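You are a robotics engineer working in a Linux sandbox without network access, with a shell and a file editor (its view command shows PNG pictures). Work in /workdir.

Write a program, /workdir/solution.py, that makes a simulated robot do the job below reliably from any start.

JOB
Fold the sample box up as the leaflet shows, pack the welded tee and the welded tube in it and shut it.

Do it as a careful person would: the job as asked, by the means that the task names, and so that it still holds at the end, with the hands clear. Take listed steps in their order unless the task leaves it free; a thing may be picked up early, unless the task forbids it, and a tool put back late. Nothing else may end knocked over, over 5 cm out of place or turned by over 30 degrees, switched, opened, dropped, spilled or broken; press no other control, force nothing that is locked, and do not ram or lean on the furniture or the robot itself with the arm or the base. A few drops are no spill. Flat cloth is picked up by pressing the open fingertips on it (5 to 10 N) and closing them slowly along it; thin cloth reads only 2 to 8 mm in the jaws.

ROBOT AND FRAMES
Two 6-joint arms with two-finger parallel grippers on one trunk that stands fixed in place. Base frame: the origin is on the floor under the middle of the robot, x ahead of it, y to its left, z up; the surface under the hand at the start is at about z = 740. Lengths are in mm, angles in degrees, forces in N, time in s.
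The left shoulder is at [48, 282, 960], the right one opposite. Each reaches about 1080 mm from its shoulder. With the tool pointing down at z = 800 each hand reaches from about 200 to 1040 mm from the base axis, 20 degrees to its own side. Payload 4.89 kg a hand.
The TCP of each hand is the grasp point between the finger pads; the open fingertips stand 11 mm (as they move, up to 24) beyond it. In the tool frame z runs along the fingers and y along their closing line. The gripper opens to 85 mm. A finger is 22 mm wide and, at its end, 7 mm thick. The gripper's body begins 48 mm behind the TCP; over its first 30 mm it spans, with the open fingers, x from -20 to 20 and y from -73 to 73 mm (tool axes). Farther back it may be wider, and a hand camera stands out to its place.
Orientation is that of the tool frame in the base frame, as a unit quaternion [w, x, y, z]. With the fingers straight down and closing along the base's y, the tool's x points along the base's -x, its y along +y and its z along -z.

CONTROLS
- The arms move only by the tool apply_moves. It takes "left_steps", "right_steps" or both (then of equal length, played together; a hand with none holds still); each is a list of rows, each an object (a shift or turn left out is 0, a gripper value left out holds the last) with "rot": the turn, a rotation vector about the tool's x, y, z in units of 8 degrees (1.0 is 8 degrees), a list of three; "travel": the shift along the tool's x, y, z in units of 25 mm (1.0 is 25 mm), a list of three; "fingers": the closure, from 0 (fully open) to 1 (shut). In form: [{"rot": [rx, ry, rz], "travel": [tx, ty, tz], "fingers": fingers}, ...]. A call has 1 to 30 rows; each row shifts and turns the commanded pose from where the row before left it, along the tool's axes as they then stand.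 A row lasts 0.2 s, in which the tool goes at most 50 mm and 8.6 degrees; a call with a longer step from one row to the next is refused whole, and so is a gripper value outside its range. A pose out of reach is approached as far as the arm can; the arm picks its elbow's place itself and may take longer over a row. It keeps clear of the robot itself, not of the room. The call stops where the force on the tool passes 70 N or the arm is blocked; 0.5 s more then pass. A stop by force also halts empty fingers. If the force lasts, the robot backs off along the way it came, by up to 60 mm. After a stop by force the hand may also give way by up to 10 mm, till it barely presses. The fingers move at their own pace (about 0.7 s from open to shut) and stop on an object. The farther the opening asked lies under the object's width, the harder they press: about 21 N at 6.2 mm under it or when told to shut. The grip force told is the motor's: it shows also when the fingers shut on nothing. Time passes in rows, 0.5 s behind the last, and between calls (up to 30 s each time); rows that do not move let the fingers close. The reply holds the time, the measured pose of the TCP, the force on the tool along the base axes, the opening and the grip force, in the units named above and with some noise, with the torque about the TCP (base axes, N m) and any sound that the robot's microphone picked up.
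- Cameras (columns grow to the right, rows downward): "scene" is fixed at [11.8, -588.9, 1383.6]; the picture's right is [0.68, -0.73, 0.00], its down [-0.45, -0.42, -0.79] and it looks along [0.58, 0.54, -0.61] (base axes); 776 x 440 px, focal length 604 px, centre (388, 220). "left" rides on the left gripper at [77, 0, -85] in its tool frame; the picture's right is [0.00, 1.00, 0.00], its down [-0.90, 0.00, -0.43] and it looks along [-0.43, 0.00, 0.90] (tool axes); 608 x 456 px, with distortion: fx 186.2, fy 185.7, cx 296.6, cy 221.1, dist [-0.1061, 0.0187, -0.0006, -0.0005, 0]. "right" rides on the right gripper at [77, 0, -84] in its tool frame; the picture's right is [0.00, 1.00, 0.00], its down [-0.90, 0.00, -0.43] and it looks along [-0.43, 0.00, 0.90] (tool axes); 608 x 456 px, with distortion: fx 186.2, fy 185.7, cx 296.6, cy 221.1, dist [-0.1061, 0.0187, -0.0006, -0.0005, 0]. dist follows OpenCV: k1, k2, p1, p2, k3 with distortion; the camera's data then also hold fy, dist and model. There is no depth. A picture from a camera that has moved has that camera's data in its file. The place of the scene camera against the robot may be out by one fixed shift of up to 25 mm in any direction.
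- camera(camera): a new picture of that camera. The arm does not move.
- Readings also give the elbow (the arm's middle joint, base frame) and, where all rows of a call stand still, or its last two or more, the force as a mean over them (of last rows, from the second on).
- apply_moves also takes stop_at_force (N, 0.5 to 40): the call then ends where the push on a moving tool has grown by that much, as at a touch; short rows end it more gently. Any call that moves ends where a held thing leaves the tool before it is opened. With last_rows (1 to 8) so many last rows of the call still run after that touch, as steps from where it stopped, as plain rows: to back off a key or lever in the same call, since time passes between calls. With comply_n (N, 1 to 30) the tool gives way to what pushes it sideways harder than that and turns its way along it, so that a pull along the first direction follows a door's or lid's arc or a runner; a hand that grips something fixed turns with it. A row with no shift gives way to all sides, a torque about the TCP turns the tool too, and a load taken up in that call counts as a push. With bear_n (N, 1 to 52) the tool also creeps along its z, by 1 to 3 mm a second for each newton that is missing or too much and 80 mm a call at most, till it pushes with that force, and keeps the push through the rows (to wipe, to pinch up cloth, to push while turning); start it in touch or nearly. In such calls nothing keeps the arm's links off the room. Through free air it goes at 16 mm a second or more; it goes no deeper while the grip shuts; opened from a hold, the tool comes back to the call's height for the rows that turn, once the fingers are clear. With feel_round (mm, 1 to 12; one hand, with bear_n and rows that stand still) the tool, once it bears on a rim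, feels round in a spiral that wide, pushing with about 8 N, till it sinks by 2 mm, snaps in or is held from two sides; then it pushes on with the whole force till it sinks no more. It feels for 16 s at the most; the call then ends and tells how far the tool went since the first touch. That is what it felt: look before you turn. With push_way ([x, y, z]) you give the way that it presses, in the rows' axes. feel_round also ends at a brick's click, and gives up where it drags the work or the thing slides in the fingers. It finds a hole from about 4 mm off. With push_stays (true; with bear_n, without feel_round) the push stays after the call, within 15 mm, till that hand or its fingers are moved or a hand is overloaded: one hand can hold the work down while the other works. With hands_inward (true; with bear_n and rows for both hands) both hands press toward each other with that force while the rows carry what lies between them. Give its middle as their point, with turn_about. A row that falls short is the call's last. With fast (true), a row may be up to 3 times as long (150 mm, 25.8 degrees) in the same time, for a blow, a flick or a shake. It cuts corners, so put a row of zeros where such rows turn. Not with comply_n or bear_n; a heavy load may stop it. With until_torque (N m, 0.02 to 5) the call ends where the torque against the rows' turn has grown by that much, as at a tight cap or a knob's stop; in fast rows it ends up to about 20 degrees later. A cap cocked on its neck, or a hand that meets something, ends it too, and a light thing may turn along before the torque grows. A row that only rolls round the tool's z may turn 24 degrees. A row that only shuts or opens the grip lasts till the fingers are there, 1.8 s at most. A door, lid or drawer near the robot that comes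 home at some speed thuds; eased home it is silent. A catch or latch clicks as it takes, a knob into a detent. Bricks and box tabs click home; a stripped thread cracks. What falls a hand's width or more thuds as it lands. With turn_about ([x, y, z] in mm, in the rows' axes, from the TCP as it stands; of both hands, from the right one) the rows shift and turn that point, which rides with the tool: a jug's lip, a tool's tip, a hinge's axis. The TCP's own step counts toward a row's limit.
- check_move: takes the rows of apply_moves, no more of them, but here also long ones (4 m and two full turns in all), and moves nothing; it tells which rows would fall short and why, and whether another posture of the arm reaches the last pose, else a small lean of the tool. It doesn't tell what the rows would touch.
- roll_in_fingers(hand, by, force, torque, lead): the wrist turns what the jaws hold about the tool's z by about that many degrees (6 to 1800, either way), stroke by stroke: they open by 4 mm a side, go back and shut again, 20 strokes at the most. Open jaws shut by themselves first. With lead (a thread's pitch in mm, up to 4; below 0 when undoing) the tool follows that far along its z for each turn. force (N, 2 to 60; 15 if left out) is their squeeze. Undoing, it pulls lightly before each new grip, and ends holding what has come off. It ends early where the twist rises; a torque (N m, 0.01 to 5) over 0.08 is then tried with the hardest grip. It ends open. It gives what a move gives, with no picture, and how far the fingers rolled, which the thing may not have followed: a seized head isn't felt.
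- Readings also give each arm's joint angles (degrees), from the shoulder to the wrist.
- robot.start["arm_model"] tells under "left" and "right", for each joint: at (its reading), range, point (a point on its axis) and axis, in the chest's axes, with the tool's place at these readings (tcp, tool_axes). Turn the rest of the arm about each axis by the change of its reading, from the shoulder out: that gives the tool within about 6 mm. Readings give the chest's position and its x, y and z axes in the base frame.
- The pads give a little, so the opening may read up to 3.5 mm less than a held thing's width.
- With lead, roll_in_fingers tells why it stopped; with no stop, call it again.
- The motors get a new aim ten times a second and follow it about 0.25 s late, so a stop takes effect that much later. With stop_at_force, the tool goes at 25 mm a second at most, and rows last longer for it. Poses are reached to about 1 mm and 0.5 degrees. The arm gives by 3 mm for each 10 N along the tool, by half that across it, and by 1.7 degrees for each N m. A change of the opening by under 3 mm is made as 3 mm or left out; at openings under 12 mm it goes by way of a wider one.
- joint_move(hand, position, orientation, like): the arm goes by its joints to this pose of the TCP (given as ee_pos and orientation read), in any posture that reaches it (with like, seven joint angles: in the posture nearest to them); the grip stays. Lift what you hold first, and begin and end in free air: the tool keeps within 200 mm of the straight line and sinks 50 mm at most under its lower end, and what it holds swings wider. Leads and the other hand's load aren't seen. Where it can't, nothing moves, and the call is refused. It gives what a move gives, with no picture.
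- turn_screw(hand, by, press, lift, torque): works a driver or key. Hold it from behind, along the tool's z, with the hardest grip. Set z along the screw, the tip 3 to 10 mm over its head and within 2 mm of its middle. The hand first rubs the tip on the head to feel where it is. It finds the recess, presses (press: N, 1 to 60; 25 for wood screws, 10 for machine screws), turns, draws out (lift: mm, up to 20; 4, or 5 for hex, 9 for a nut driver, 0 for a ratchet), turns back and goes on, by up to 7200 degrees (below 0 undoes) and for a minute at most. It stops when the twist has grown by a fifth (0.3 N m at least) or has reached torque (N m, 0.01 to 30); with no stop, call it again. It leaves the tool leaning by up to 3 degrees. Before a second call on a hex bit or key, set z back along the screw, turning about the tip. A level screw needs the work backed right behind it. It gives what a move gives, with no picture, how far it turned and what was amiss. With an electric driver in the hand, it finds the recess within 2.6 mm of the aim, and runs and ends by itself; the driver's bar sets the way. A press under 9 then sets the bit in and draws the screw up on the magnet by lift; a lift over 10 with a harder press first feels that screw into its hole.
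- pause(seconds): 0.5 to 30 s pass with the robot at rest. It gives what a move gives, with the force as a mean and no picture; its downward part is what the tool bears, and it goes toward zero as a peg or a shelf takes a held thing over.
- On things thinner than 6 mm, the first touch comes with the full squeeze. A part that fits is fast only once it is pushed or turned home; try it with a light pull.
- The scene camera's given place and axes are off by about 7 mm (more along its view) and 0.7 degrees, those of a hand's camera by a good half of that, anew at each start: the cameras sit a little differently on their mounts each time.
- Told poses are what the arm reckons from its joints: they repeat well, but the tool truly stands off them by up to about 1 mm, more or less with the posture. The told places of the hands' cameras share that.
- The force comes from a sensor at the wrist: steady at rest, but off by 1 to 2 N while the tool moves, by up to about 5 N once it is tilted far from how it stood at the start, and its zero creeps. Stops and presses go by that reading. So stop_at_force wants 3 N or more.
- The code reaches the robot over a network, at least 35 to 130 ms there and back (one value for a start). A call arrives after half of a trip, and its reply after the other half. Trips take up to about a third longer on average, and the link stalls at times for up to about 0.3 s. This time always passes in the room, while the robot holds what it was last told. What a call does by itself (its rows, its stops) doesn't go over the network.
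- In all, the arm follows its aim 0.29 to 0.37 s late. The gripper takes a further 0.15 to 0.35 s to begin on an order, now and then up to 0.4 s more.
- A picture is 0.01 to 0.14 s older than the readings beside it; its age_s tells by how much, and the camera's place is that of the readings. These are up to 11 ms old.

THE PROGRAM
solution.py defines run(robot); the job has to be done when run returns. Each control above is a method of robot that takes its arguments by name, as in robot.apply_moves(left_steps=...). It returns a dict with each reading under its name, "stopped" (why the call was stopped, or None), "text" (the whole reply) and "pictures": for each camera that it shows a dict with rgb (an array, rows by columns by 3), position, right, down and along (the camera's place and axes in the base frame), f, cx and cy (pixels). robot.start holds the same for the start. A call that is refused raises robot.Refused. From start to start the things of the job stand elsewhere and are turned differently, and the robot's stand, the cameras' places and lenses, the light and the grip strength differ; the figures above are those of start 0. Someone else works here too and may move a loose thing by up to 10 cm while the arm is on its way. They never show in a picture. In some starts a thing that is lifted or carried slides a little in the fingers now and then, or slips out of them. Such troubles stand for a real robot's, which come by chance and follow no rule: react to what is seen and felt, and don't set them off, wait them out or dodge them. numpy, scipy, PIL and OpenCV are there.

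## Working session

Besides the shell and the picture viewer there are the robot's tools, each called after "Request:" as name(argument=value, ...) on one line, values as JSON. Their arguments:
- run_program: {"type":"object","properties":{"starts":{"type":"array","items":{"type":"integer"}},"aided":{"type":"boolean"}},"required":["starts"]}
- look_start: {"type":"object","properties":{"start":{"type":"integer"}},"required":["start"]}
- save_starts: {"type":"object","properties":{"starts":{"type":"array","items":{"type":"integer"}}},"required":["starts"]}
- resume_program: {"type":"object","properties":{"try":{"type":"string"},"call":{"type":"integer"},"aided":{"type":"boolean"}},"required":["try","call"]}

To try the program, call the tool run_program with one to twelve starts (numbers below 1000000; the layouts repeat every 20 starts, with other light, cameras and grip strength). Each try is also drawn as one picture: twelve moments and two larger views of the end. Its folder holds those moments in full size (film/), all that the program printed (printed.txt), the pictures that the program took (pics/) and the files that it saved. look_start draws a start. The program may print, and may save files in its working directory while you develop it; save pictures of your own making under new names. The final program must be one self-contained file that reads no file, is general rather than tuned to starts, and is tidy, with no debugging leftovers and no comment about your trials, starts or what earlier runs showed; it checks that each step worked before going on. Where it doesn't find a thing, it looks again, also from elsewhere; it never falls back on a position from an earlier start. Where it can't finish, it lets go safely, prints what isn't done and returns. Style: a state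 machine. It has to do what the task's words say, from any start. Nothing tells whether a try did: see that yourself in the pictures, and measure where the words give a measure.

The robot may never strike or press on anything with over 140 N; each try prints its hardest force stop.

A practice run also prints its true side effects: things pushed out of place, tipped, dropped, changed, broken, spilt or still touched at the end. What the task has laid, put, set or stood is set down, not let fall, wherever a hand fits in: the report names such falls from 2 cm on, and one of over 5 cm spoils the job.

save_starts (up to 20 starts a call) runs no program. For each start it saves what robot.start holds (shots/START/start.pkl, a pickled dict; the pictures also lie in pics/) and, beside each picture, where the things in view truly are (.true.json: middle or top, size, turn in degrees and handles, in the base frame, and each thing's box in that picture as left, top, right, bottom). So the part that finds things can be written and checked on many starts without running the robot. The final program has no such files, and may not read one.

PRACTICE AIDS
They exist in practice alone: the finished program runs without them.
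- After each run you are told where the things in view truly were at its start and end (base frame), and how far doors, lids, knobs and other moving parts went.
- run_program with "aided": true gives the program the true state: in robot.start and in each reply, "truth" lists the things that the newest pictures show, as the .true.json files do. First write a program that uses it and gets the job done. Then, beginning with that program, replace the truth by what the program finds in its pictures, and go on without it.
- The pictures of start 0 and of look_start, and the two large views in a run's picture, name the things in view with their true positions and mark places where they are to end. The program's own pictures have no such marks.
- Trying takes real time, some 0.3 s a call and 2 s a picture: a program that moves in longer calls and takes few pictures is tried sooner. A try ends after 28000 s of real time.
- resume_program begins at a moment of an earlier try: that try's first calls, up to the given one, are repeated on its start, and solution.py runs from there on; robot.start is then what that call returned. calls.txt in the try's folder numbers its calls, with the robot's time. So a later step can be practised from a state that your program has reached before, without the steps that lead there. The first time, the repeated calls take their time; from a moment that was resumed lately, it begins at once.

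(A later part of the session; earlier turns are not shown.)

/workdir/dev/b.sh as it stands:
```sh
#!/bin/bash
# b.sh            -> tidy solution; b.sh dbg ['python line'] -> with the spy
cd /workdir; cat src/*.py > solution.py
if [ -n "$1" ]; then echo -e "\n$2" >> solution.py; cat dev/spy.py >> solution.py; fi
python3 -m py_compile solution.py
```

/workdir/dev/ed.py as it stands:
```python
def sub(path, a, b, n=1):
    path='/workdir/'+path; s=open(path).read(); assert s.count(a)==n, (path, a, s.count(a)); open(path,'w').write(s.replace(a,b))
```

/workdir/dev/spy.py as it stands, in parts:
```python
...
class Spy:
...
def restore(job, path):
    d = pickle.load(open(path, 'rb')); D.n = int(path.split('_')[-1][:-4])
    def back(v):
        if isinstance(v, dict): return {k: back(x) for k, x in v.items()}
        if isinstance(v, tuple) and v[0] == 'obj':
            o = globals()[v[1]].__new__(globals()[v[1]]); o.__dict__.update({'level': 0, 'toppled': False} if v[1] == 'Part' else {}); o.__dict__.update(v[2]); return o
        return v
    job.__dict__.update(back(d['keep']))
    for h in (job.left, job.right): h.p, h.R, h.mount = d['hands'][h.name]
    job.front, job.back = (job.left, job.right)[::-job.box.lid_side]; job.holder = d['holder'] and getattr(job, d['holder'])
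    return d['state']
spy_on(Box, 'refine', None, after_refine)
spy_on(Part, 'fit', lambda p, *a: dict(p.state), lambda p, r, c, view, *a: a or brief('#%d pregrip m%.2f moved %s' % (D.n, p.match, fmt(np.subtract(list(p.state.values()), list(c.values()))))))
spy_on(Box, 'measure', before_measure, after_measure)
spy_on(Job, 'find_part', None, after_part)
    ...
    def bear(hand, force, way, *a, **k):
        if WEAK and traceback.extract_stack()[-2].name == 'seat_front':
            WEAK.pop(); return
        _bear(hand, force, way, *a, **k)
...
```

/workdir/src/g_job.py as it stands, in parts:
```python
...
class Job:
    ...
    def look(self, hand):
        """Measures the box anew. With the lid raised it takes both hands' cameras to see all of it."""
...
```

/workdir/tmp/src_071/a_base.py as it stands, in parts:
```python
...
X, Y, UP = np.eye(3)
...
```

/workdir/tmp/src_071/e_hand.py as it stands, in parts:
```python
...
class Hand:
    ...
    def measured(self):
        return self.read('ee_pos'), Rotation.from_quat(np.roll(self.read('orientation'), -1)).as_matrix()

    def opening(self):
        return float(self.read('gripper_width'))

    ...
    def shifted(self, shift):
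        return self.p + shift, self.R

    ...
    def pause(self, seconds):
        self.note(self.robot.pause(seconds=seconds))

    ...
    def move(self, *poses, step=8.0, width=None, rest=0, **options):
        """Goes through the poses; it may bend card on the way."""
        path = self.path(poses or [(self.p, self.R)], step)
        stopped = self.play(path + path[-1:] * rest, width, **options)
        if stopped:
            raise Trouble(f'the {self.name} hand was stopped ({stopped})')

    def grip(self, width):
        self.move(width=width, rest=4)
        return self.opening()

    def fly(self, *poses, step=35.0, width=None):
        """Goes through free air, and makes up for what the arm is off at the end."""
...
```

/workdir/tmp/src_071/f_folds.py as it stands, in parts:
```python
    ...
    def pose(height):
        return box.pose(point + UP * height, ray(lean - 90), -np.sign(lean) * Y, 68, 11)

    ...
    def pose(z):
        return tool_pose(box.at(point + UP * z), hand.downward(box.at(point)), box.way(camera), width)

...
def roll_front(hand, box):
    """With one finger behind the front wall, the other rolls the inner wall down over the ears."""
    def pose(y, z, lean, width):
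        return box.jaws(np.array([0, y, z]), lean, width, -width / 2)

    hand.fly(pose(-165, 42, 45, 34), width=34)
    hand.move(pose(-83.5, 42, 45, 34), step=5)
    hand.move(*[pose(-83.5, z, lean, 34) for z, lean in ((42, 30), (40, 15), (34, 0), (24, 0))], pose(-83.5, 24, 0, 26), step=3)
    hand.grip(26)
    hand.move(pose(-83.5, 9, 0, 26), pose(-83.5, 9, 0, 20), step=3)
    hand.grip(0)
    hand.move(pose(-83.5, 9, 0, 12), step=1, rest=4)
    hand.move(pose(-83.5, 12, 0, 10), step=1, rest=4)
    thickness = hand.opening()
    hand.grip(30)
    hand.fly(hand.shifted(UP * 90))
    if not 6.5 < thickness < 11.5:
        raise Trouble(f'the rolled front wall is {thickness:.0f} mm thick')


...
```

Request:
run_program(starts=[504,108], aided=true)

```text
start 504: the program ran to its end; ended at 625 s after 262 calls; force stops 0; side effects: lab box is still touched; picture: runs/075_start504/film.png
truly, at the start (base frame, mm): sample box middle [600.0, -7.0, 741.0], turned 16.0 degrees; welded tee middle [682.0, -359.0, 750.0], turned 163.0 degrees; sample box inside top [600.0, -5.0, 743.0], turned 16.0 degrees; welded tube middle [711.0, 364.0, 750.0], turned -1.0 degrees; sample box lid flap middle [516.0, 285.0, 741.0], turned to 0.0 degrees (shut 90.0, open 0.0); sample box right lid wing middle [644.0, 225.0, 741.0], turned to 0.0 degrees (shut 90.0, open 0.0); sample box lid middle [543.0, 193.0, 741.0], turned to 0.0 degrees (shut 90.0, open 0.0); sample box inner wall middle [645.0, -162.0, 741.0], turned to 0.0 degrees (shut 90.0, open 0.0); sample box wall top middle [637.0, -135.0, 741.0], turned to -0.0 degrees (shut 90.0, open 0.0); sample box left lid wing middle [440.0, 166.0, 741.0], turned to 0.0 degrees (shut 90.0, open 0.0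); sample box front wall middle [630.0, -109.0, 741.0], turned to -0.0 degrees (shut 90.0, open 0.0); sample box right back ear middle [682.0, 127.0, 741.0], turned to 0.0 degrees (shut 90.0, open 0.0); sample box back wall middle [571.0, 96.0, 741.0], turned to -0.0 degrees (shut 90.0, open 0.0); sample box left front ear middle [518.0, -142.0, 741.0], turned to -0.0 degrees (shut 90.0, open 0.0); sample box right front ear middle [741.0, -78.0, 741.0], turned to -0.0 degrees (shut 90.0, open 0.0); sample box left back ear middle [460.0, 63.0, 741.0], turned to 0.0 degrees (shut 90.0, open 0.0)
truly, at the end (base frame, mm): sample box middle [572.0, -5.0, 741.0], turned 2.0 degrees; welded tee middle [682.0, -359.0, 750.0], turned 163.0 degrees; sample box inside top [572.0, -3.0, 743.0], turned 2.0 degrees; welded tube middle [476.0, -294.0, 750.0], turned 0.0 degrees; sample box back wall middle [569.0, 101.0, 742.0], turned to 0.3 degrees (shut 90.0, open 0.0); sample box left back ear middle [506.0, 75.0, 766.0], turned to 83.2 degrees (shut 90.0, open 0.0); sample box right back ear middle [634.0, 79.0, 766.0], turned to 82.6 degrees (shut 90.0, open 0.0); sample box left side middle [481.0, -7.0, 766.0], turned to 90.0 degrees (shut 90.0, open 0.0); sample box right side middle [664.0, -2.0, 766.0], turned to 90.0 degrees (shut 90.0, open 0.0); sample box inner wall middle [575.0, -79.0, 766.0], turned to 90.1 degrees (shut 90.0, open 0.0); sample box front wall middle [575.0, -87.0, 766.0], turned to 89.4 degrees (shut 90.0, open 0.0); sample box wall top middle [575.0, -83.0, 791.0], turned to 89.1 degrees (shut 90.0, open 0.0); sample box left front ear middle [512.0, -85.0, 766.0], turned to 89.6 degrees (shut 90.0, open 0.0); sample box right front ear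 middle [637.0, -81.0, 766.0], turned to 89.6 degrees (shut 90.0, open 0.0); sample box lid middle [566.0, 202.0, 742.0], turned to -0.3 degrees (shut 90.0, open 0.0); sample box left lid wing middle [460.0, 202.0, 742.0], turned to 0.2 degrees (shut 90.0, open 0.0)
truly, parts that move: sample box lid flap turns from 90 (shut) to 0 (open) degrees: 0 at the start, 0 to 0.2 on the way, 0.2 at the end; sample box right lid wing turns from 90 (shut) to 0 (open) degrees: 0 at the start, 0 to 0.1 on the way, 0.1 at the end; sample box lid turns from 90 (shut) to 0 (open) degrees: 0 at the start, -0.3 to 0 on the way, -0.3 at the end; sample box inner wall turns from 90 (shut) to 0 (open) degrees: 0 at the start, -4.2 to 110.1 on the way, 90.1 at the end; sample box wall top turns from 90 (shut) to 0 (open) degrees: -0 at the start, -0 to 98 on the way, 89.1 at the end; sample box left lid wing turns from 90 (shut) to 0 (open) degrees: 0 at the start, 0 to 0.3 on the way, 0.2 at the end; sample box front wall turns from 90 (shut) to 0 (open) degrees: -0 at the start, -0.2 to 90.5 on the way, 89.4 at the end; sample box right back ear turns from 90 (shut) to 0 (open) degrees: 0 at the start, -68.2 to 156 on the way, 82.6 at the end

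start 108: the program ran to its end; ended at 291 s after 157 calls; force stops 1, the hardest at 70 N; side effects: none; picture: runs/075_start108/film.png
truly, at the start (base frame, mm): sample box middle [575.0, -95.0, 741.0], turned -12.0 degrees; welded tee middle [610.0, -363.0, 750.0], turned -33.0 degrees; sample box inside top [575.0, -93.0, 743.0], turned -12.0 degrees; welded tube middle [590.0, 336.0, 750.0], turned 25.0 degrees; sample box lid flap middle [637.0, 202.0, 741.0], turned to 0.0 degrees (shut 90.0, open 0.0); sample box inner wall middle [542.0, -253.0, 741.0], turned to 0.0 degrees (shut 90.0, open 0.0); sample box right lid wing middle [722.0, 89.0, 741.0], turned to 0.0 degrees (shut 90.0, open 0.0); sample box lid middle [618.0, 108.0, 741.0], turned to 0.0 degrees (shut 90.0, open 0.0); sample box wall top middle [547.0, -226.0, 741.0], turned to -0.0 degrees (shut 90.0, open 0.0); sample box front wall middle [553.0, -199.0, 741.0], turned to -0.0 degrees (shut 90.0, open 0.0); sample box right front ear middle [666.0, -224.0, 741.0], turned to -0.0 degrees (shut 90.0, open 0.0); sample box left lid wing middle [515.0, 133.0, 741.0], turned to 0.0 degrees (shut 90.0, open 0.0); sample box left front ear middle [439.0, -176.0, 741.0], turned to -0.0 degrees (shut 90.0, open 0.0); sample box right back ear middle [710.0, -15.0, 741.0], turned to 0.0 degrees (shut 90.0, open 0.0); sample box back wall middle [597.0, 9.0, 741.0], turned to -0.0 degrees (shut 90.0, open 0.0); leaflet middle [872.0, -38.0, 873.0], turned -88.0 degrees
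truly, at the end (base frame, mm): sample box middle [575.0, -48.0, 741.0], turned -2.0 degrees; welded tee middle [477.0, -350.0, 750.0], turned 0.0 degrees; sample box inside top [575.0, -46.0, 743.0], turned -2.0 degrees; welded tube middle [655.0, -380.0, 750.0], turned 0.0 degrees; sample box lid flap middle [587.0, 256.0, 742.0], turned to 0.2 degrees (shut 90.0, open 0.0); sample box lid middle [583.0, 159.0, 741.0], turned to -0.0 degrees (shut 90.0, open 0.0); sample box inner wall middle [569.0, -209.0, 742.0], turned to -0.0 degrees (shut 90.0, open 0.0); sample box right lid wing middle [689.0, 158.0, 742.0], turned to 0.3 degrees (shut 90.0, open 0.0); sample box left lid wing middle [477.0, 166.0, 742.0], turned to 0.3 degrees (shut 90.0, open 0.0); sample box wall top middle [570.0, -182.0, 742.0], turned to -0.0 degrees (shut 90.0, open 0.0); sample box front wall middle [571.0, -154.0, 742.0], turned to 0.3 degrees (shut 90.0, open 0.0); sample box right front ear middle [687.0, -160.0, 742.0], turned to 0.0 degrees (shut 90.0, open 0.0); sample box back wall middle [579.0, 58.0, 741.0], turned to -0.0 degrees (shut 90.0, open 0.0); sample box right back ear middle [695.0, 53.0, 742.0], turned to 0.3 degrees (shut 90.0, open 0.0); sample box left front ear middle [455.0, -151.0, 742.0], turned to 0.0 degrees (shut 90.0, open 0.0); sample box left back ear middle [463.0, 62.0, 742.0], turned to 0.2 degrees (shut 90.0, open 0.0)
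truly, parts that move: sample box lid flap turns from 90 (shut) to 0 (open) degrees: 0 at the start, 0 to 0.2 on the way, 0.2 at the end; sample box inner wall turns from 90 (shut) to 0 (open) degrees: 0 at the start, 0 to 0 on the way, -0 at the end; sample box right lid wing turns from 90 (shut) to 0 (open) degrees: 0 at the start, 0 to 0.3 on the way, 0.3 at the end; sample box lid turns from 90 (shut) to 0 (open) degrees: 0 at the start, -0.1 to 0 on the way, -0 at the end; sample box wall top turns from 90 (shut) to 0 (open) degrees: -0 at the start, -0 to -0 on the way, -0 at the end; sample box front wall turns from 90 (shut) to 0 (open) degrees: -0 at the start, -0 to 0.4 on the way, 0.3 at the end; sample box right front ear turns from 90 (shut) to 0 (open) degrees: -0 at the start, -0 to -0 on the way, 0 at the end; sample box left lid wing turns from 90 (shut) to 0 (open) degrees: 0 at the start, 0 to 0.4 on the way, 0.3 at the end
Could not stand the side walls up: the left hand was stopped (stopped in row 5 (right hand): the force on the tool passed its limit at 70 N (the readings are from after the stop); the commanded pose is now the measured one).
```

```bash
cd /workdir; sed -n '/== front_wall/,$p' runs/075_start504/log.txt | cut -c1-170; echo; sed -n '/== sides/,$p' runs/075_start108/log.txt | cut -c1-200
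```

```text
== front_wall #215 501s
#216 503s scoop.fly r tip 0 -196 7 F 0 -0 0 w0 oF -4 -1 41 |  
#217 505s scoop.touch r tip 0 -196 -1 F 1 0 2 w0 oF -4 -1 41 |  ['stopped in row 8 (right hand): the force on the tool changed by as muc']
#218 507s fold.scoop r tip 0 -190 -1 F -0 -1 2 w0 oF -4 -1 41 |  
#219 508s scoop.bear r tip 1 -188 -1 F 1 -15 3 w0 oF -4 0 41 |  
#220 514s scoop.bear r tip 1 -172 37 F -0 -9 4 w0 oF -4 2 40 | top=32 inner=15 @571,-5,741/2/0 
#221 pause | top=37 inner=22 @571,-4,741/2/0
#222 519s fold.scoop r tip 0 -188 36 F 0 -0 0 w0 oF -4 2 41 | top=16 inner=6 
#223 520s scoop.fly r tip 0 -188 116 F 0 -1 0 w0 oF -4 2 41 |  
#224 522s hop.fly r tip 26 -151 170 F 0 -0 1 w85 oF -4 1 41 |  
#225 522s look F q0.89 570,-4/1.9 x-1.0 y+0.0 yaw-0.1 top=18(16) inner=6(6)
#226 525s raise_front.fly r tip -0 -185 22 F 3 1 0 w40 oF -4 1 41 |  
#227 527s slip_in.touch r tip -0 -151 22 F 3 -0 0 w40 oF -4 2 40 | front=2 @571,-5,741/2/0 
#228 529s fold.raise_front r tip 0 -149 21 F 3 5 1 w3 oF -4 1 41 | front=3 top=28 inner=17 
#229 533s fold.raise_front r tip -0 -126 59 F 1 0 -4 w3 oF -4 1 41 | front=45 top=18 inner=7 
#230 538s fold.raise_front r tip 0 -82 76 F 1 -4 -2 w3 oF -4 1 40 | front=88 top=7 inner=-4 fe-=89 fe+=89 
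#231 pause | 
#232 546s fold.raise_front r tip 0 -81 76 F -0 -1 1 w25 oF -4 1 40 | front=74 top=18 inner=3 fe-=88 fe+=88 
#233 548s fold.raise_front r tip 0 -122 64 F 2 1 0 w25 oF -4 2 41 | front=49 fe-=83 fe+=83 
#234 549s raise_front.fly r tip 0 -138 111 F 2 0 -0 w25 oF -4 2 40 |  
#235 551s hop.fly r tip 26 -152 171 F 0 -0 0 w85 oF -4 1 41 |  
#236 551s look F q0.89 571,-4/1.8 x-0.5 y+1.5 yaw-0.2 front=49(49) top=17(18) inner=5(3)
== inner_wall #236 551s
#237 554s crease_front.fly r tip 0 -164 84 F 2 0 0 w0 oF -4 1 40 |  
#238 556s inner_wall.crease_front r tip -0 -90 83 F 2 -1 1 w0 oF -3 1 40 | front=75 top=26 inner=8 fe-=88 fe+=88 
#239 563s inner_wall.crease_front r tip -0 -50 53 F 2 2 6 w0 oF -4 1 40 | side+=87 front=90 top=76 inner=15 fe-=95 fe+=95 
#240 pause | top=79 inner=13
#241 576s inner_wall.crease_front r tip 1 -62 76 F 2 0 0 w0 oF -4 1 41 | front=79 top=57 inner=6 fe-=88 fe+=88 @572,-5,741/2/0 
#242 579s inner_wall.crease_front r tip -0 -136 77 F 2 0 0 w0 oF -3 1 40 | front=51 top=46 inner=4 fe-=86 fe+=86 
#243 580s roll_front.fly r tip 1 -153 55 F 3 1 0 w34 oF -4 1 40 |  
#244 584s inner_wall.roll_front r tip 1 -72 54 F 3 -1 1 w34 oF -3 0 40 | front=90 top=53 fe-=90 fe+=90 
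#245 588s inner_wall.roll_front r tip 0 -69 28 F 1 2 5 w34 oF -3 0 40 | side-=90 side+=90 top=98 inner=34 
#246 591s roll_front.grip r tip 0 -70 26 F 2 -2 3 w26 oF -3 0 40 | inner=46 
#247 592s inner_wall.roll_front r tip -0 -70 18 F 1 -2 -3 w26 oF -4 1 41 | inner=54 ['stopped in row 5 (right hand): the held thing left the tool; the comma']
#248 594s inner_wall.roll_front r tip 1 -72 12 F 2 4 2 w26 oF -3 0 40 | inner=59 
#249 596s roll_front.grip r tip 1 -75 13 F 0 -4 7 w19 oF -3 1 40 | top=84 inner=81 
#250 599s inner_wall.roll_front r tip 2 -79 13 F -2 -4 7 w9 oF -3 0 40 | top=70 inner=110 
#251 601s inner_wall.roll_front r tip 2 -79 13 F 3 1 -3 w9 oF -4 1 40 |  
#252 604s roll_front.grip r tip 2 -79 14 F 0 -0 0 w30 oF -3 0 41 | top=76 inner=103 
#253 605s roll_front.fly r tip 0 -78 104 F 1 -0 -0 w30 oF -3 1 40 |  
#254 606s seat_front.fly r tip 1 -77 59 F 0 0 1 w0 oF -4 0 41 |  
#255 607s seat_front.fly r tip -0 -75 57 F -0 -0 1 w0 oF -4 0 41 |  
#256 609s seat_front.bear r tip -0 -75 51 F -4 -0 18 w0 oF -3 0 40 | top=88 inner=92 ['heard: click, click']
#257 pause | 
#258 621s fold.seat_front r tip 0 -78 62 F 0 -0 0 w0 oF -3 0 40 | top=89 
#259 622s seat_front.fly r tip 0 -77 102 F 0 0 -0 w0 oF -2 0 40 |  
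#260 623s seat_front.fly r tip 0 -76 109 F 0 -1 0 w0 oF -3 0 40 |  
#261 625s hop.fly r tip 26 -153 170 F 1 0 0 w85 oF -3 -0 40 |  
#262 625s look F q0.77 572,-4/1.2 x-0.5 y+0.8 yaw-0.8 front=91(89) top=87(89) inner=92(90)
== back_wall #262 625s
end #262 625s x=572 y=-5 yaw=2 side-=90 side+=90 front=89 back=0 top=89 inner=90 lid=-0 flap=0 wing-=0 wing+=0 fe-=90 fe+=90 be-=83 be+=83

== sides #135 243s
#136 245s hop.fly r tip 38 -149 170 F 0 1 -1 w85 oF 1 1 0 |  
#137 245s look F q1.00 567,-49/-1.4 x+0.0 y-0.7 yaw-0.4 
#138 248s hop.fly l tip 30 170 170 F 0 0 -1 w85 oF 0 -0 -1 |  
#139 252s hold.fly r tip 13 -25 71 F 0 -1 -1 w68 oF 1 0 -0 |  
#140 255s hold.touch r tip 12 -26 9 F 1 -2 0 w68 oF 0 0 -0 |  ['stopped in row 14 (right hand): the force on the tool changed by as mu']
#141 257s hold.bear r tip 13 -26 9 F -4 1 35 w72 oF 0 1 0 |  
#142 257s look B q1.00 566,-48/-1.3 x-1.1 y+0.0 yaw-0.3 
#143 262s scoop.fly l tip -152 10 8 F 0 -0 0 w0 oF -5 2 39 |  
#144 264s scoop.touch l tip -152 10 -0 F -0 1 1 w0 oF -5 1 39 |  ['stopped in row 8 (left hand): the force on the tool changed by as much']
#145 266s fold.scoop l tip -146 11 -0 F -1 -0 2 w0 oF -5 1 39 |  
#146 267s scoop.bear l tip -144 11 -0 F -15 1 5 w0 oF -3 1 38 |  
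#147 269s scoop.bear l tip -142 12 -0 F 0 0 2 w0 oF -1 -4 5 | @571,-48,741/-2/0 ['stopped in row 5 (right hand): the force on the tool passed its limit ']
#147 TROUBLE the left hand was stopped (stopped in row 5 (right hand): the force on the tool passed its limit at 70 N (the readings are from after the stop); the commanded pose is now the measured one
#148 pause | 
#149 272s retreat.grip l tip -144 11 -1 F -2 -0 2 w14 oF -1 -2 5 | @575,-48,741/-2/0 
#150 274s back_off.retreat l tip -142 10 49 F 1 1 -0 w14 oF 0 -2 5 |  
#151 276s retreat.fly l tip -141 11 169 F 1 -0 -1 w14 oF -0 -2 5 |  
#152 pause | 
#153 279s back_off.retreat r tip 16 -52 49 F 0 -1 -2 w68 oF 1 -0 -0 |  
#154 281s retreat.fly r tip 16 -52 169 F -0 -1 -2 w68 oF 1 -0 -1 |  
#155 286s hop.fly l tip 29 319 260 F 0 -0 -0 w85 oF 0 -1 -2 |  
#156 290s hop.fly r tip 44 -299 260 F 0 0 -1 w85 oF 0 0 -1 |  
#157 291s hop.fly r tip 43 -299 260 F -0 1 -0 w85 oF -0 -0 -0 |  
== sides #157 291s
end #157 291s x=575 y=-48 yaw=-2 side-=1 side+=0 front=0 back=-0 top=-0 inner=-0 lid=-0 flap=0 wing-=0 wing+=0 fe-=0 fe+=0 be-=0 be+=0
```

```bash
cd /workdir; PYTHONPATH=dev python3 - <<'E'
from ed import sub
sub('dev/spy.py', """    job.front, job.back = (job.left, job.right)[::-job.box.lid_side]; job.holder = d['holder'] and getattr(job, d['holder'])
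""", """    job.front, job.back = (job.left, job.right)[::-job.box.lid_side]; job.holder = d['holder'] and getattr(job, d['holder'])
    if globals().get('OTHER_TRY'):
        for h in (job.left, job.right): h.p, h.R = h.measured()
        job.look(job.front)
""")
sub('src/f_folds.py', """    thickness = hand.opening()
    hand.grip(30)
    hand.fly(hand.shifted(UP * 90))
""", """    thickness = hand.opening()
    hand.bear(30, -UP)
    hand.grip(30)
    hand.fly(hand.shifted(UP * 90))
""")
E
dev/b.sh dbg "LIMIT=1; STOP=('back_wall',); OTHER_TRY=1; RESUME='/workdir/runs/075_start504/at_236.pkl'"
```

```text
(no output)
```

Request:
resume_program(try="071_start504", call=229, aided=true)

```text
start 504: the program ran to its end; ended at 545 s after 1 calls; force stops 0; side effects: lab box is still touched; picture: runs/076_start504/film.png
truly, at the start (base frame, mm): sample box middle [600.0, -7.0, 741.0], turned 16.0 degrees; welded tee middle [682.0, -359.0, 750.0], turned 163.0 degrees; sample box inside top [600.0, -5.0, 743.0], turned 16.0 degrees; welded tube middle [711.0, 364.0, 750.0], turned -1.0 degrees; sample box lid flap middle [516.0, 285.0, 741.0], turned to 0.0 degrees (shut 90.0, open 0.0); sample box right lid wing middle [644.0, 225.0, 741.0], turned to 0.0 degrees (shut 90.0, open 0.0); sample box lid middle [543.0, 193.0, 741.0], turned to 0.0 degrees (shut 90.0, open 0.0); sample box inner wall middle [645.0, -162.0, 741.0], turned to 0.0 degrees (shut 90.0, open 0.0); sample box wall top middle [637.0, -135.0, 741.0], turned to -0.0 degrees (shut 90.0, open 0.0); sample box left lid wing middle [440.0, 166.0, 741.0], turned to 0.0 degrees (shut 90.0, open 0.0); sample box front wall middle [630.0, -109.0, 741.0], turned to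 -0.0 degrees (shut 90.0, open 0.0); sample box right back ear middle [682.0, 127.0, 741.0], turned to 0.0 degrees (shut 90.0, open 0.0); sample box back wall middle [571.0, 96.0, 741.0], turned to -0.0 degrees (shut 90.0, open 0.0); sample box left front ear middle [518.0, -142.0, 741.0], turned to -0.0 degrees (shut 90.0, open 0.0); sample box right front ear middle [741.0, -78.0, 741.0], turned to -0.0 degrees (shut 90.0, open 0.0); sample box left back ear middle [460.0, 63.0, 741.0], turned to 0.0 degrees (shut 90.0, open 0.0)
truly, at the end (base frame, mm): sample box middle [571.0, -6.0, 741.0], turned 2.0 degrees; welded tee middle [682.0, -359.0, 750.0], turned 163.0 degrees; sample box inside top [571.0, -4.0, 743.0], turned 2.0 degrees; welded tube middle [473.0, -293.0, 750.0], turned 0.0 degrees; sample box back wall middle [567.0, 100.0, 741.0], turned to 0.3 degrees (shut 90.0, open 0.0); sample box right back ear middle [634.0, 78.0, 768.0], turned to 82.6 degrees (shut 90.0, open 0.0); sample box left back ear middle [501.0, 73.0, 768.0], turned to 82.4 degrees (shut 90.0, open 0.0); sample box right side middle [664.0, -2.0, 766.0], turned to 85.0 degrees (shut 90.0, open 0.0); sample box left side middle [477.0, -10.0, 766.0], turned to 85.7 degrees (shut 90.0, open 0.0); sample box inner wall middle [576.0, -131.0, 808.0], turned to 16.1 degrees (shut 90.0, open 0.0); sample box front wall middle [574.0, -103.0, 760.0], turned to 50.1 degrees (shut 90.0, open 0.0); sample box left front ear middle [510.0, -90.0, 768.0], turned to 83.8 degrees (shut 90.0, open 0.0); sample box right front ear middle [639.0, -85.0, 768.0], turned to 83.1 degrees (shut 90.0, open 0.0); sample box wall top middle [575.0, -121.0, 782.0], turned to 4.9 degrees (shut 90.0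, open 0.0); sample box lid middle [563.0, 201.0, 742.0], turned to -0.3 degrees (shut 90.0, open 0.0); sample box right lid wing middle [668.0, 208.0, 742.0], turned to 0.1 degrees (shut 90.0, open 0.0)
truly, parts that move: sample box lid flap turns from 90 (shut) to 0 (open) degrees: 0 at the start, 0 to 0 on the way, 0 at the end; sample box right lid wing turns from 90 (shut) to 0 (open) degrees: 0 at the start, 0 to 0.1 on the way, 0.1 at the end; sample box lid turns from 90 (shut) to 0 (open) degrees: 0 at the start, -0.3 to 0 on the way, -0.3 at the end; sample box inner wall turns from 90 (shut) to 0 (open) degrees: 0 at the start, 0 to 16.1 on the way, 16.1 at the end; sample box wall top turns from 90 (shut) to 0 (open) degrees: -0 at the start, -0 to 4.9 on the way, 4.9 at the end; sample box left lid wing turns from 90 (shut) to 0 (open) degrees: 0 at the start, 0 to 0 on the way, 0 at the end; sample box front wall turns from 90 (shut) to 0 (open) degrees: -0 at the start, -0 to 50.1 on the way, 50.1 at the end; sample box right back ear turns from 90 (shut) to 0 (open) degrees: 0 at the start, 0 to 82.6 on the way, 82.6 at the end
```

```bash
cd /workdir; cut -c1-170 $(ls -d runs/*_start504 | tail -1)/log.txt
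```

```text
start side-=86 side+=85 front=50 top=5 inner=16 fe-=84 fe+=83 be-=82 be+=83 @571,-6,741/2/0 tee@682,-359,750/163/0 tube@473,-293,750/0/0
.picture['position']), v.picture['age_s']), v.mount.copy()) for v in views], before=before, after=dict(s), truth=T, creases=creases, ok=ok, side=box.lid_side, held=bool(D
                                                                                                                                                                          
AttributeError: 'NoneType' object has no attribute 'holder'

end #237 0s x=571 y=-6 yaw=2 side-=86 side+=85 front=50 back=0 top=5 inner=16 lid=-0 wing+=0 fe-=84 fe+=83 be-=82 be+=83
```

```bash
cd /workdir; sed -i 's/^        job.look(job.front)$/        D.job = job; job.look(job.front)/' dev/spy.py
dev/b.sh dbg "LIMIT=1; STOP=('back_wall',); OTHER_TRY=1; RESUME='/workdir/runs/075_start504/at_236.pkl'"
```

```text
(no output)
```

Request:
resume_program(try="071_start504", call=229, aided=true)

```text
start 504: the program ran to its end; ended at 672 s after 48 calls; force stops 0; side effects: none; picture: runs/077_start504/film.png
truly, at the start (base frame, mm): sample box middle [600.0, -7.0, 741.0], turned 16.0 degrees; welded tee middle [682.0, -359.0, 750.0], turned 163.0 degrees; sample box inside top [600.0, -5.0, 743.0], turned 16.0 degrees; welded tube middle [711.0, 364.0, 750.0], turned -1.0 degrees; sample box lid flap middle [516.0, 285.0, 741.0], turned to 0.0 degrees (shut 90.0, open 0.0); sample box right lid wing middle [644.0, 225.0, 741.0], turned to 0.0 degrees (shut 90.0, open 0.0); sample box lid middle [543.0, 193.0, 741.0], turned to 0.0 degrees (shut 90.0, open 0.0); sample box inner wall middle [645.0, -162.0, 741.0], turned to 0.0 degrees (shut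 90.0, open 0.0); sample box wall top middle [637.0, -135.0, 741.0], turned to -0.0 degrees (shut 90.0, open 0.0); sample box left lid wing middle [440.0, 166.0, 741.0], turned to 0.0 degrees (shut 90.0, open 0.0); sample box front wall middle [630.0, -109.0, 741.0], turned to -0.0 degrees (shut 90.0, open 0.0); sample box right back ear middle [682.0, 127.0, 741.0], turned to 0.0 degrees (shut 90.0, open 0.0); sample box back wall middle [571.0, 96.0, 741.0], turned to -0.0 degrees (shut 90.0, open 0.0); sample box left front ear middle [518.0, -142.0, 741.0], turned to -0.0 degrees (shut 90.0, open 0.0); sample box right front ear middle [741.0, -78.0, 741.0], turned to -0.0 degrees (shut 90.0, open 0.0); sample box left back ear middle [460.0, 63.0, 741.0], turned to 0.0 degrees (shut 90.0, open 0.0)
truly, at the end (base frame, mm): sample box middle [571.0, 1.0, 741.0], turned 2.0 degrees; welded tee middle [682.0, -359.0, 750.0], turned 163.0 degrees; sample box inside top [571.0, 2.0, 743.0], turned 2.0 degrees; welded tube middle [473.0, -293.0, 750.0], turned 0.0 degrees; sample box lid flap middle [560.0, 304.0, 742.0], turned to 0.1 degrees (shut 90.0, open 0.0); sample box lid middle [563.0, 208.0, 742.0], turned to -0.0 degrees (shut 90.0, open 0.0); sample box right lid wing middle [669.0, 215.0, 742.0], turned to 0.1 degrees (shut 90.0, open 0.0); sample box wall top middle [575.0, -113.0, 782.0], turned to 43.1 degrees (shut 90.0, open 0.0); sample box inner wall middle [574.0, -90.0, 795.0], turned to 64.9 degrees (shut 90.0, open 0.0); sample box left lid wing middle [457.0, 207.0, 742.0], turned to 0.2 degrees (shut 90.0, open 0.0); sample box right back ear middle [631.0, 85.0, 765.0], turned to 82.5 degrees (shut 90.0, open 0.0); sample box front wall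 middle [575.0, -97.0, 760.0], turned to 49.1 degrees (shut 90.0, open 0.0); sample box back wall middle [567.0, 107.0, 742.0], turned to 0.0 degrees (shut 90.0, open 0.0); sample box right front ear middle [635.0, -76.0, 765.0], turned to 88.4 degrees (shut 90.0, open 0.0); sample box left back ear middle [504.0, 80.0, 765.0], turned to 82.3 degrees (shut 90.0, open 0.0); sample box left front ear middle [512.0, -80.0, 765.0], turned to 88.4 degrees (shut 90.0, open 0.0)
truly, parts that move: sample box lid flap turns from 90 (shut) to 0 (open) degrees: 0 at the start, 0 to 0.1 on the way, 0.1 at the end; sample box right lid wing turns from 90 (shut) to 0 (open) degrees: 0 at the start, 0 to 0.1 on the way, 0.1 at the end; sample box lid turns from 90 (shut) to 0 (open) degrees: 0 at the start, -0.4 to 0 on the way, -0 at the end; sample box inner wall turns from 90 (shut) to 0 (open) degrees: 0 at the start, 0 to 111 on the way, 64.9 at the end; sample box wall top turns from 90 (shut) to 0 (open) degrees: -0 at the start, -0 to 82.5 on the way, 43.1 at the end; sample box left lid wing turns from 90 (shut) to 0 (open) degrees: 0 at the start, 0 to 0.2 on the way, 0.2 at the end; sample box front wall turns from 90 (shut) to 0 (open) degrees: -0 at the start, -0 to 90.7 on the way, 49.1 at the end; sample box right back ear turns from 90 (shut) to 0 (open) degrees: 0 at the start, 0 to 82.6 on the way, 82.5 at the end
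Could not roll the inner wall over and lock it: the tabs did not both click into their slots.
```

```bash
cd /workdir; cut -c1-170 $(ls -d runs/*_start504 | tail -1)/log.txt
```

```text
start side-=86 side+=85 front=50 top=5 inner=16 fe-=84 fe+=83 be-=82 be+=83 @571,-6,741/2/0 tee@682,-359,750/163/0 tube@473,-293,750/0/0
#237 0s look F q0.85 570,-6/2.3 x-0.9 y+0.4 yaw+0.3 front=49(50) top=14(5) inner=9(16)
== inner_wall #237 0s
#238 548s crease_front.fly r tip -1 -164 84 F 2 0 -0 w0 oF -3 2 41 |  
#239 550s inner_wall.crease_front r tip -1 -90 83 F 1 -1 1 w0 oF -3 1 41 | front=73 top=9 inner=31 fe-=87 fe+=87 
#240 556s inner_wall.crease_front r tip -0 -50 53 F 1 -2 6 w0 oF -3 2 40 | front=91 top=45 inner=54 fe-=92 fe+=93 
#241 pause | 
#242 570s inner_wall.crease_front r tip -0 -62 76 F 2 0 0 w0 oF -3 1 41 | front=80 top=31 inner=34 fe-=88 fe+=88 
#243 572s inner_wall.crease_front r tip -1 -136 77 F 2 1 0 w0 oF -3 1 41 | front=52 top=25 inner=27 fe-=84 fe+=84 
#244 574s roll_front.fly r tip -0 -154 54 F 3 1 0 w34 oF -2 0 41 |  
#245 578s inner_wall.roll_front r tip -0 -71 54 F 2 -1 1 w34 oF -2 -0 41 | front=91 top=30 inner=31 fe-=91 fe+=92 
#246 582s inner_wall.roll_front r tip 0 -69 27 F 2 2 3 w34 oF -3 -0 41 | side+=87 front=87 top=70 inner=69 fe-=89 fe+=89 
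#247 584s roll_front.grip r tip 0 -71 25 F 1 -1 3 w27 oF -3 0 41 | side-=87 front=89 inner=78 
#248 585s inner_wall.roll_front r tip -0 -70 18 F -0 -2 -2 w26 oF -3 0 42 | top=76 ['stopped in row 4 (right hand): the held thing left the tool; the comma']
#249 587s inner_wall.roll_front r tip 0 -73 12 F 2 3 1 w26 oF -3 -0 41 | side+=89 top=82 
#250 589s roll_front.grip r tip 0 -78 12 F -2 -12 5 w9 oF -3 1 41 | front=90 top=69 inner=111 
#251 592s inner_wall.roll_front r tip 0 -78 12 F 1 -0 6 w9 oF -2 1 41 |  
#252 594s inner_wall.roll_front r tip 0 -78 12 F 4 3 -4 w9 oF -3 1 41 |  
#253 596s roll_front.bear r tip 0 -78 12 F -6 -1 28 w9 oF -1 0 40 |  
#254 598s roll_front.grip r tip 1 -79 2 F -1 0 6 w30 oF -3 1 41 | top=68 inner=102 
#255 599s roll_front.fly r tip -0 -79 90 F 0 0 -0 w30 oF -2 1 40 | front=52 top=43 inner=65 fe-=86 fe+=86 
#256 600s roll_front.fly r tip 1 -78 103 F 0 -0 0 w30 oF -2 0 40 |  
#257 601s seat_front.fly r tip 0 -76 58 F 1 -0 1 w0 oF -3 0 41 | top=45 inner=68 
#258 602s seat_front.bear r tip 0 -75 51 F -4 0 16 w0 oF -2 0 40 | side-=90 side+=90 top=48 inner=75 
#259 pause | @572,-6,741/2/0
#260 615s fold.seat_front r tip -0 -77 61 F 0 -0 0 w0 oF -3 0 41 | top=43 inner=65 
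#261 616s seat_front.fly r tip -0 -76 102 F 0 -0 -0 w0 oF -2 -0 41 |  
#262 617s seat_front.fly r tip -0 -76 109 F 0 -0 -0 w0 oF -2 0 41 |  
#263 618s seat_front.fly r tip 50 -77 57 F 0 -0 1 w0 oF -3 0 41 | top=46 inner=69 
#264 620s seat_front.bear r tip 50 -76 51 F -5 -1 19 w0 oF -2 -0 40 | front=50 top=48 inner=74 
#265 pause | fe-=88 fe+=88
#266 632s fold.seat_front r tip 50 -76 61 F 0 -0 0 w0 oF -2 -0 41 | top=44 inner=66 
#267 634s seat_front.fly r tip 50 -76 100 F 0 -0 0 w0 oF -2 -0 41 |  
#268 635s seat_front.fly r tip 50 -76 110 F 0 -0 0 w0 oF -2 -0 41 |  
#269 636s seat_front.fly r tip -50 -76 58 F 0 -0 1 w0 oF -2 -1 41 | inner=69 
#270 638s seat_front.bear r tip -50 -76 51 F -2 -2 18 w0 oF -1 -0 40 | front=49 top=49 inner=75 
#271 pause | fe-=90 fe+=90
#272 651s fold.seat_front r tip -50 -76 62 F 1 0 -0 w0 oF -2 0 41 | top=44 inner=66 fe-=88 fe+=88 
#273 652s seat_front.fly r tip -50 -77 103 F 0 -0 -0 w0 oF -1 -0 41 |  
#274 653s seat_front.fly r tip -50 -76 109 F 0 -0 0 w0 oF -2 0 40 |  
#274 TROUBLE the tabs did not both click into their slots
#275 pause | 
#276 656s retreat.grip r tip -50 -76 109 F 0 -0 0 w14 oF -2 0 41 |  
#277 658s back_off.retreat r tip -50 -76 159 F 0 -0 -0 w14 oF -1 0 40 |  
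#278 659s retreat.fly r tip -50 -76 170 F 0 0 -0 w14 oF -2 0 41 |  
#279 pause | 
#280 662s back_off.retreat l tip -2 34 24 F 0 -0 -1 w67 oF 0 -0 0 | @571,1,741/2/0 ['stopped in row 6 (left hand): the held thing left the tool; the comman']
#281 664s back_off.retreat l tip 0 40 51 F -0 -0 -1 w67 oF 0 -0 0 |  
#282 665s retreat.fly l tip -0 40 170 F 0 -1 -1 w67 oF 0 -0 0 |  
#283 669s hop.fly l tip 44 299 260 F -1 -0 0 w85 oF 0 0 0 |  
#284 672s hop.fly r tip 19 -300 260 F 0 -0 -0 w85 oF -0 -0 -0 |  
== inner_wall #284 672s
end #284 672s x=571 y=1 yaw=2 side-=92 side+=92 front=49 back=0 top=43 inner=65 lid=-0 flap=0 wing-=0 wing+=0 fe-=88 fe+=88 be-=82 be+=82
```

```bash
cd /workdir; PYTHONPATH=dev python3 - <<'E'
from ed import sub
sub('src/f_folds.py', """    hand.bear(30, -UP)
    hand.grip(30)
""", """    hand.bear(38, -UP)
    hand.bear(48, -UP)
    hand.move(hand.shifted(UP * 14), step=4)
    hand.p = hand.measured()[0]
    hand.grip(30)
""")
E
dev/b.sh dbg "LIMIT=1; STOP=('back_wall',); OTHER_TRY=1; RESUME='/workdir/runs/075_start504/at_236.pkl'"
```

```text
(no output)
```

Request:
resume_program(try="071_start504", call=229, aided=true)

```text
start 504: the program ran to its end; ended at 622 s after 30 calls; force stops 0; side effects: lab box is still touched; picture: runs/078_start504/film.png
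truly, at the start (base frame, mm): sample box middle [600.0, -7.0, 741.0], turned 16.0 degrees; welded tee middle [682.0, -359.0, 750.0], turned 163.0 degrees; sample box inside top [600.0, -5.0, 743.0], turned 16.0 degrees; welded tube middle [711.0, 364.0, 750.0], turned -1.0 degrees; sample box lid flap middle [516.0, 285.0, 741.0], turned to 0.0 degrees (shut 90.0, open 0.0); sample box right lid wing middle [644.0, 225.0, 741.0], turned to 0.0 degrees (shut 90.0, open 0.0); sample box lid middle [543.0, 193.0, 741.0], turned to 0.0 degrees (shut 90.0, open 0.0); sample box inner wall middle [645.0, -162.0, 741.0], turned to 0.0 degrees (shut 90.0, open 0.0); sample box wall top middle [637.0, -135.0, 741.0], turned to -0.0 degrees (shut 90.0, open 0.0); sample box left lid wing middle [440.0, 166.0, 741.0], turned to 0.0 degrees (shut 90.0, open 0.0); sample box front wall middle [630.0, -109.0, 741.0], turned to -0.0 degrees (shut 90.0, open 0.0); sample box right back ear middle [682.0, 127.0, 741.0], turned to 0.0 degrees (shut 90.0, open 0.0); sample box back wall middle [571.0, 96.0, 741.0], turned to -0.0 degrees (shut 90.0, open 0.0); sample box left front ear middle [518.0, -142.0, 741.0], turned to -0.0 degrees (shut 90.0, open 0.0); sample box right front ear middle [741.0, -78.0, 741.0], turned to -0.0 degrees (shut 90.0, open 0.0); sample box left back ear middle [460.0, 63.0, 741.0], turned to 0.0 degrees (shut 90.0, open 0.0)
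truly, at the end (base frame, mm): sample box middle [572.0, -6.0, 741.0], turned 2.0 degrees; welded tee middle [682.0, -359.0, 750.0], turned 163.0 degrees; sample box inside top [572.0, -4.0, 743.0], turned 2.0 degrees; welded tube middle [473.0, -293.0, 750.0], turned 0.0 degrees; sample box back wall middle [568.0, 100.0, 742.0], turned to 0.3 degrees (shut 90.0, open 0.0); sample box left back ear middle [504.0, 73.0, 766.0], turned to 82.4 degrees (shut 90.0, open 0.0); sample box right back ear middle [633.0, 78.0, 766.0], turned to 82.5 degrees (shut 90.0, open 0.0); sample box left side middle [480.0, -10.0, 766.0], turned to 88.8 degrees (shut 90.0, open 0.0); sample box right side middle [664.0, -3.0, 766.0], turned to 88.8 degrees (shut 90.0, open 0.0); sample box inner wall middle [575.0, -81.0, 767.0], turned to 98.2 degrees (shut 90.0, open 0.0); sample box front wall middle [575.0, -88.0, 766.0], turned to 89.5 degrees (shut 90.0, open 0.0); sample box wall top middle [575.0, -85.0, 791.0], turned to 80.8 degrees (shut 90.0, open 0.0); sample box left front ear middle [512.0, -87.0, 767.0], turned to 89.6 degrees (shut 90.0, open 0.0); sample box right front ear middle [638.0, -82.0, 767.0], turned to 89.6 degrees (shut 90.0, open 0.0); sample box lid middle [564.0, 201.0, 742.0], turned to -0.3 degrees (shut 90.0, open 0.0); sample box left lid wing middle [458.0, 200.0, 742.0], turned to 0.2 degrees (shut 90.0, open 0.0)
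truly, parts that move: sample box lid flap turns from 90 (shut) to 0 (open) degrees: 0 at the start, 0 to 0 on the way, 0 at the end; sample box right lid wing turns from 90 (shut) to 0 (open) degrees: 0 at the start, 0 to 0.1 on the way, 0.1 at the end; sample box lid turns from 90 (shut) to 0 (open) degrees: 0 at the start, -0.3 to 0 on the way, -0.3 at the end; sample box inner wall turns from 90 (shut) to 0 (open) degrees: 0 at the start, 0 to 111.3 on the way, 98.2 at the end; sample box wall top turns from 90 (shut) to 0 (open) degrees: -0 at the start, -0 to 81.7 on the way, 80.8 at the end; sample box left lid wing turns from 90 (shut) to 0 (open) degrees: 0 at the start, 0 to 0.2 on the way, 0.2 at the end; sample box front wall turns from 90 (shut) to 0 (open) degrees: -0 at the start, -0 to 90.7 on the way, 89.5 at the end; sample box right back ear turns from 90 (shut) to 0 (open) degrees: 0 at the start, 0 to 82.6 on the way, 82.5 at the end
```

```bash
cd /workdir; cut -c1-170 $(ls -d runs/*_start504 | tail -1)/log.txt | sed -n '10,30p'
```

```text
#244 574s roll_front.fly r tip -0 -154 55 F 3 0 0 w34 oF -2 0 41 |  
#245 578s inner_wall.roll_front r tip -1 -72 54 F 3 -1 1 w34 oF -2 0 41 | front=90 top=30 inner=30 fe-=91 fe+=92 
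#246 582s inner_wall.roll_front r tip -0 -69 27 F -1 1 4 w34 oF -3 -0 41 | side+=87 front=87 top=69 inner=70 fe-=89 fe+=89 
#247 584s roll_front.grip r tip -0 -71 26 F 0 -1 4 w26 oF -3 -0 41 | side-=87 front=89 inner=79 
#248 586s inner_wall.roll_front r tip -0 -71 15 F 3 -0 -0 w25 oF -3 -0 41 | top=78 ['stopped in row 4 (right hand): the held thing left the tool; the comma']
#249 587s inner_wall.roll_front r tip 0 -73 10 F 1 2 3 w25 oF -2 -0 41 | side+=89 top=82 
#250 589s roll_front.grip r tip 0 -78 9 F -1 -11 7 w9 oF -2 0 41 | top=69 inner=111 
#251 592s inner_wall.roll_front r tip 0 -78 9 F 0 -2 1 w9 oF -3 1 41 |  
#252 594s inner_wall.roll_front r tip 0 -78 9 F 3 3 -7 w9 oF -3 0 41 |  
#253 596s roll_front.bear r tip 0 -78 9 F -10 -2 37 w9 oF -1 -0 40 |  
#254 597s roll_front.bear r tip 1 -78 6 F -9 -3 43 w9 oF -1 -0 40 | top=75 inner=106 
#255 598s inner_wall.roll_front r tip 1 -78 6 F -1 -0 12 w9 oF -3 -0 41 |  
#256 601s roll_front.grip r tip 2 -78 7 F -0 -0 0 w30 oF -2 0 41 |  
#257 603s roll_front.fly r tip -0 -79 92 F 0 -1 -0 w30 oF -2 0 41 |  
#258 604s roll_front.fly r tip 2 -78 97 F 0 -0 -0 w30 oF -2 0 41 |  
#259 605s seat_front.fly r tip 1 -76 57 F 0 -0 1 w0 oF -2 0 41 | @572,-6,741/2/0 
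#260 606s seat_front.bear r tip 0 -76 51 F -4 -0 19 w0 oF -2 -0 41 | top=81 inner=98 ['heard: click, click']
#261 pause | 
#262 618s fold.seat_front r tip 1 -77 62 F 0 -0 0 w0 oF -2 -0 41 |  
#263 620s seat_front.fly r tip 0 -77 102 F 0 0 -0 w0 oF -2 0 41 |  
#264 620s seat_front.fly r tip 0 -76 110 F 0 0 0 w0 oF -2 -0 41 |  
```

```bash
cd /workdir; cp tmp/src_071/f_folds.py src/f_folds.py; PYTHONPATH=dev python3 - <<'E'
from ed import sub
sub('src/f_folds.py', """    hand.move(*[pose(-83.5, z, lean, 34) for z, lean in ((42, 30), (40, 15), (34, 0), (24, 0))], pose(-83.5, 24, 0, 26), step=3)
    hand.grip(26)
""", """    hand.move(*[pose(-83.5, z, lean, 34) for z, lean in ((42, 30), (42, 15), (44, 0))], step=3)
    hand.move(pose(-83.5, 44, 0, 18), step=2, width=18, rest=3)
    hand.move(pose(-83.5, 35, 0, 18), step=2)
    hand.pause(5)
    hand.move(pose(-83.5, 35, 0, 26), step=2, width=26, rest=3)
    hand.move(pose(-83.5, 24, 0, 26), step=3)
""")
E
dev/b.sh dbg "LIMIT=1; STOP=('back_wall',); OTHER_TRY=1; RESUME='/workdir/runs/075_start504/at_236.pkl'"
```

```text
(no output)
```

Request:
resume_program(try="071_start504", call=229, aided=true)

```text
start 504: the program ran to its end; ended at 683 s after 51 calls; force stops 0; side effects: none; picture: runs/079_start504/film.png
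truly, at the start (base frame, mm): sample box middle [600.0, -7.0, 741.0], turned 16.0 degrees; welded tee middle [682.0, -359.0, 750.0], turned 163.0 degrees; sample box inside top [600.0, -5.0, 743.0], turned 16.0 degrees; welded tube middle [711.0, 364.0, 750.0], turned -1.0 degrees; sample box lid flap middle [516.0, 285.0, 741.0], turned to 0.0 degrees (shut 90.0, open 0.0); sample box right lid wing middle [644.0, 225.0, 741.0], turned to 0.0 degrees (shut 90.0, open 0.0); sample box lid middle [543.0, 193.0, 741.0], turned to 0.0 degrees (shut 90.0, open 0.0); sample box inner wall middle [645.0, -162.0, 741.0], turned to 0.0 degrees (shut 90.0, open 0.0); sample box wall top middle [637.0, -135.0, 741.0], turned to -0.0 degrees (shut 90.0, open 0.0); sample box left lid wing middle [440.0, 166.0, 741.0], turned to 0.0 degrees (shut 90.0, open 0.0); sample box front wall middle [630.0, -109.0, 741.0], turned to -0.0 degrees (shut 90.0, open 0.0); sample box right back ear middle [682.0, 127.0, 741.0], turned to 0.0 degrees (shut 90.0, open 0.0); sample box back wall middle [571.0, 96.0, 741.0], turned to -0.0 degrees (shut 90.0, open 0.0); sample box left front ear middle [518.0, -142.0, 741.0], turned to -0.0 degrees (shut 90.0, open 0.0); sample box right front ear middle [741.0, -78.0, 741.0], turned to -0.0 degrees (shut 90.0, open 0.0); sample box left back ear middle [460.0, 63.0, 741.0], turned to 0.0 degrees (shut 90.0, open 0.0)
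truly, at the end (base frame, mm): sample box middle [571.0, 1.0, 741.0], turned 2.0 degrees; welded tee middle [682.0, -359.0, 750.0], turned 163.0 degrees; sample box inside top [571.0, 3.0, 743.0], turned 2.0 degrees; welded tube middle [473.0, -293.0, 750.0], turned 0.0 degrees; sample box lid flap middle [560.0, 305.0, 742.0], turned to 0.1 degrees (shut 90.0, open 0.0); sample box lid middle [563.0, 208.0, 741.0], turned to -0.0 degrees (shut 90.0, open 0.0); sample box right lid wing middle [669.0, 215.0, 742.0], turned to 0.3 degrees (shut 90.0, open 0.0); sample box wall top middle [575.0, -113.0, 782.0], turned to 32.6 degrees (shut 90.0, open 0.0); sample box inner wall middle [574.0, -92.0, 797.0], turned to 69.6 degrees (shut 90.0, open 0.0); sample box left lid wing middle [457.0, 208.0, 742.0], turned to 0.2 degrees (shut 90.0, open 0.0); sample box right back ear middle [631.0, 85.0, 765.0], turned to 82.5 degrees (shut 90.0, open 0.0); sample box front wall middle [574.0, -96.0, 760.0], turned to 49.5 degrees (shut 90.0, open 0.0); sample box back wall middle [567.0, 107.0, 741.0], turned to 0.0 degrees (shut 90.0, open 0.0); sample box right front ear middle [635.0, -76.0, 765.0], turned to 88.4 degrees (shut 90.0, open 0.0); sample box left back ear middle [504.0, 81.0, 765.0], turned to 82.3 degrees (shut 90.0, open 0.0); sample box left front ear middle [512.0, -80.0, 765.0], turned to 88.4 degrees (shut 90.0, open 0.0)
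truly, parts that move: sample box lid flap turns from 90 (shut) to 0 (open) degrees: 0 at the start, 0 to 0.1 on the way, 0.1 at the end; sample box right lid wing turns from 90 (shut) to 0 (open) degrees: 0 at the start, 0 to 0.3 on the way, 0.3 at the end; sample box lid turns from 90 (shut) to 0 (open) degrees: 0 at the start, -0.4 to 0 on the way, -0 at the end; sample box inner wall turns from 90 (shut) to 0 (open) degrees: 0 at the start, 0 to 121.3 on the way, 69.6 at the end; sample box wall top turns from 90 (shut) to 0 (open) degrees: -0 at the start, -0 to 59.3 on the way, 32.6 at the end; sample box left lid wing turns from 90 (shut) to 0 (open) degrees: 0 at the start, 0 to 0.2 on the way, 0.2 at the end; sample box front wall turns from 90 (shut) to 0 (open) degrees: -0 at the start, -0 to 90.7 on the way, 49.5 at the end; sample box right back ear turns from 90 (shut) to 0 (open) degrees: 0 at the start, 0 to 82.6 on the way, 82.5 at the end
Could not roll the inner wall over and lock it: the tabs did not both click into their slots.
```

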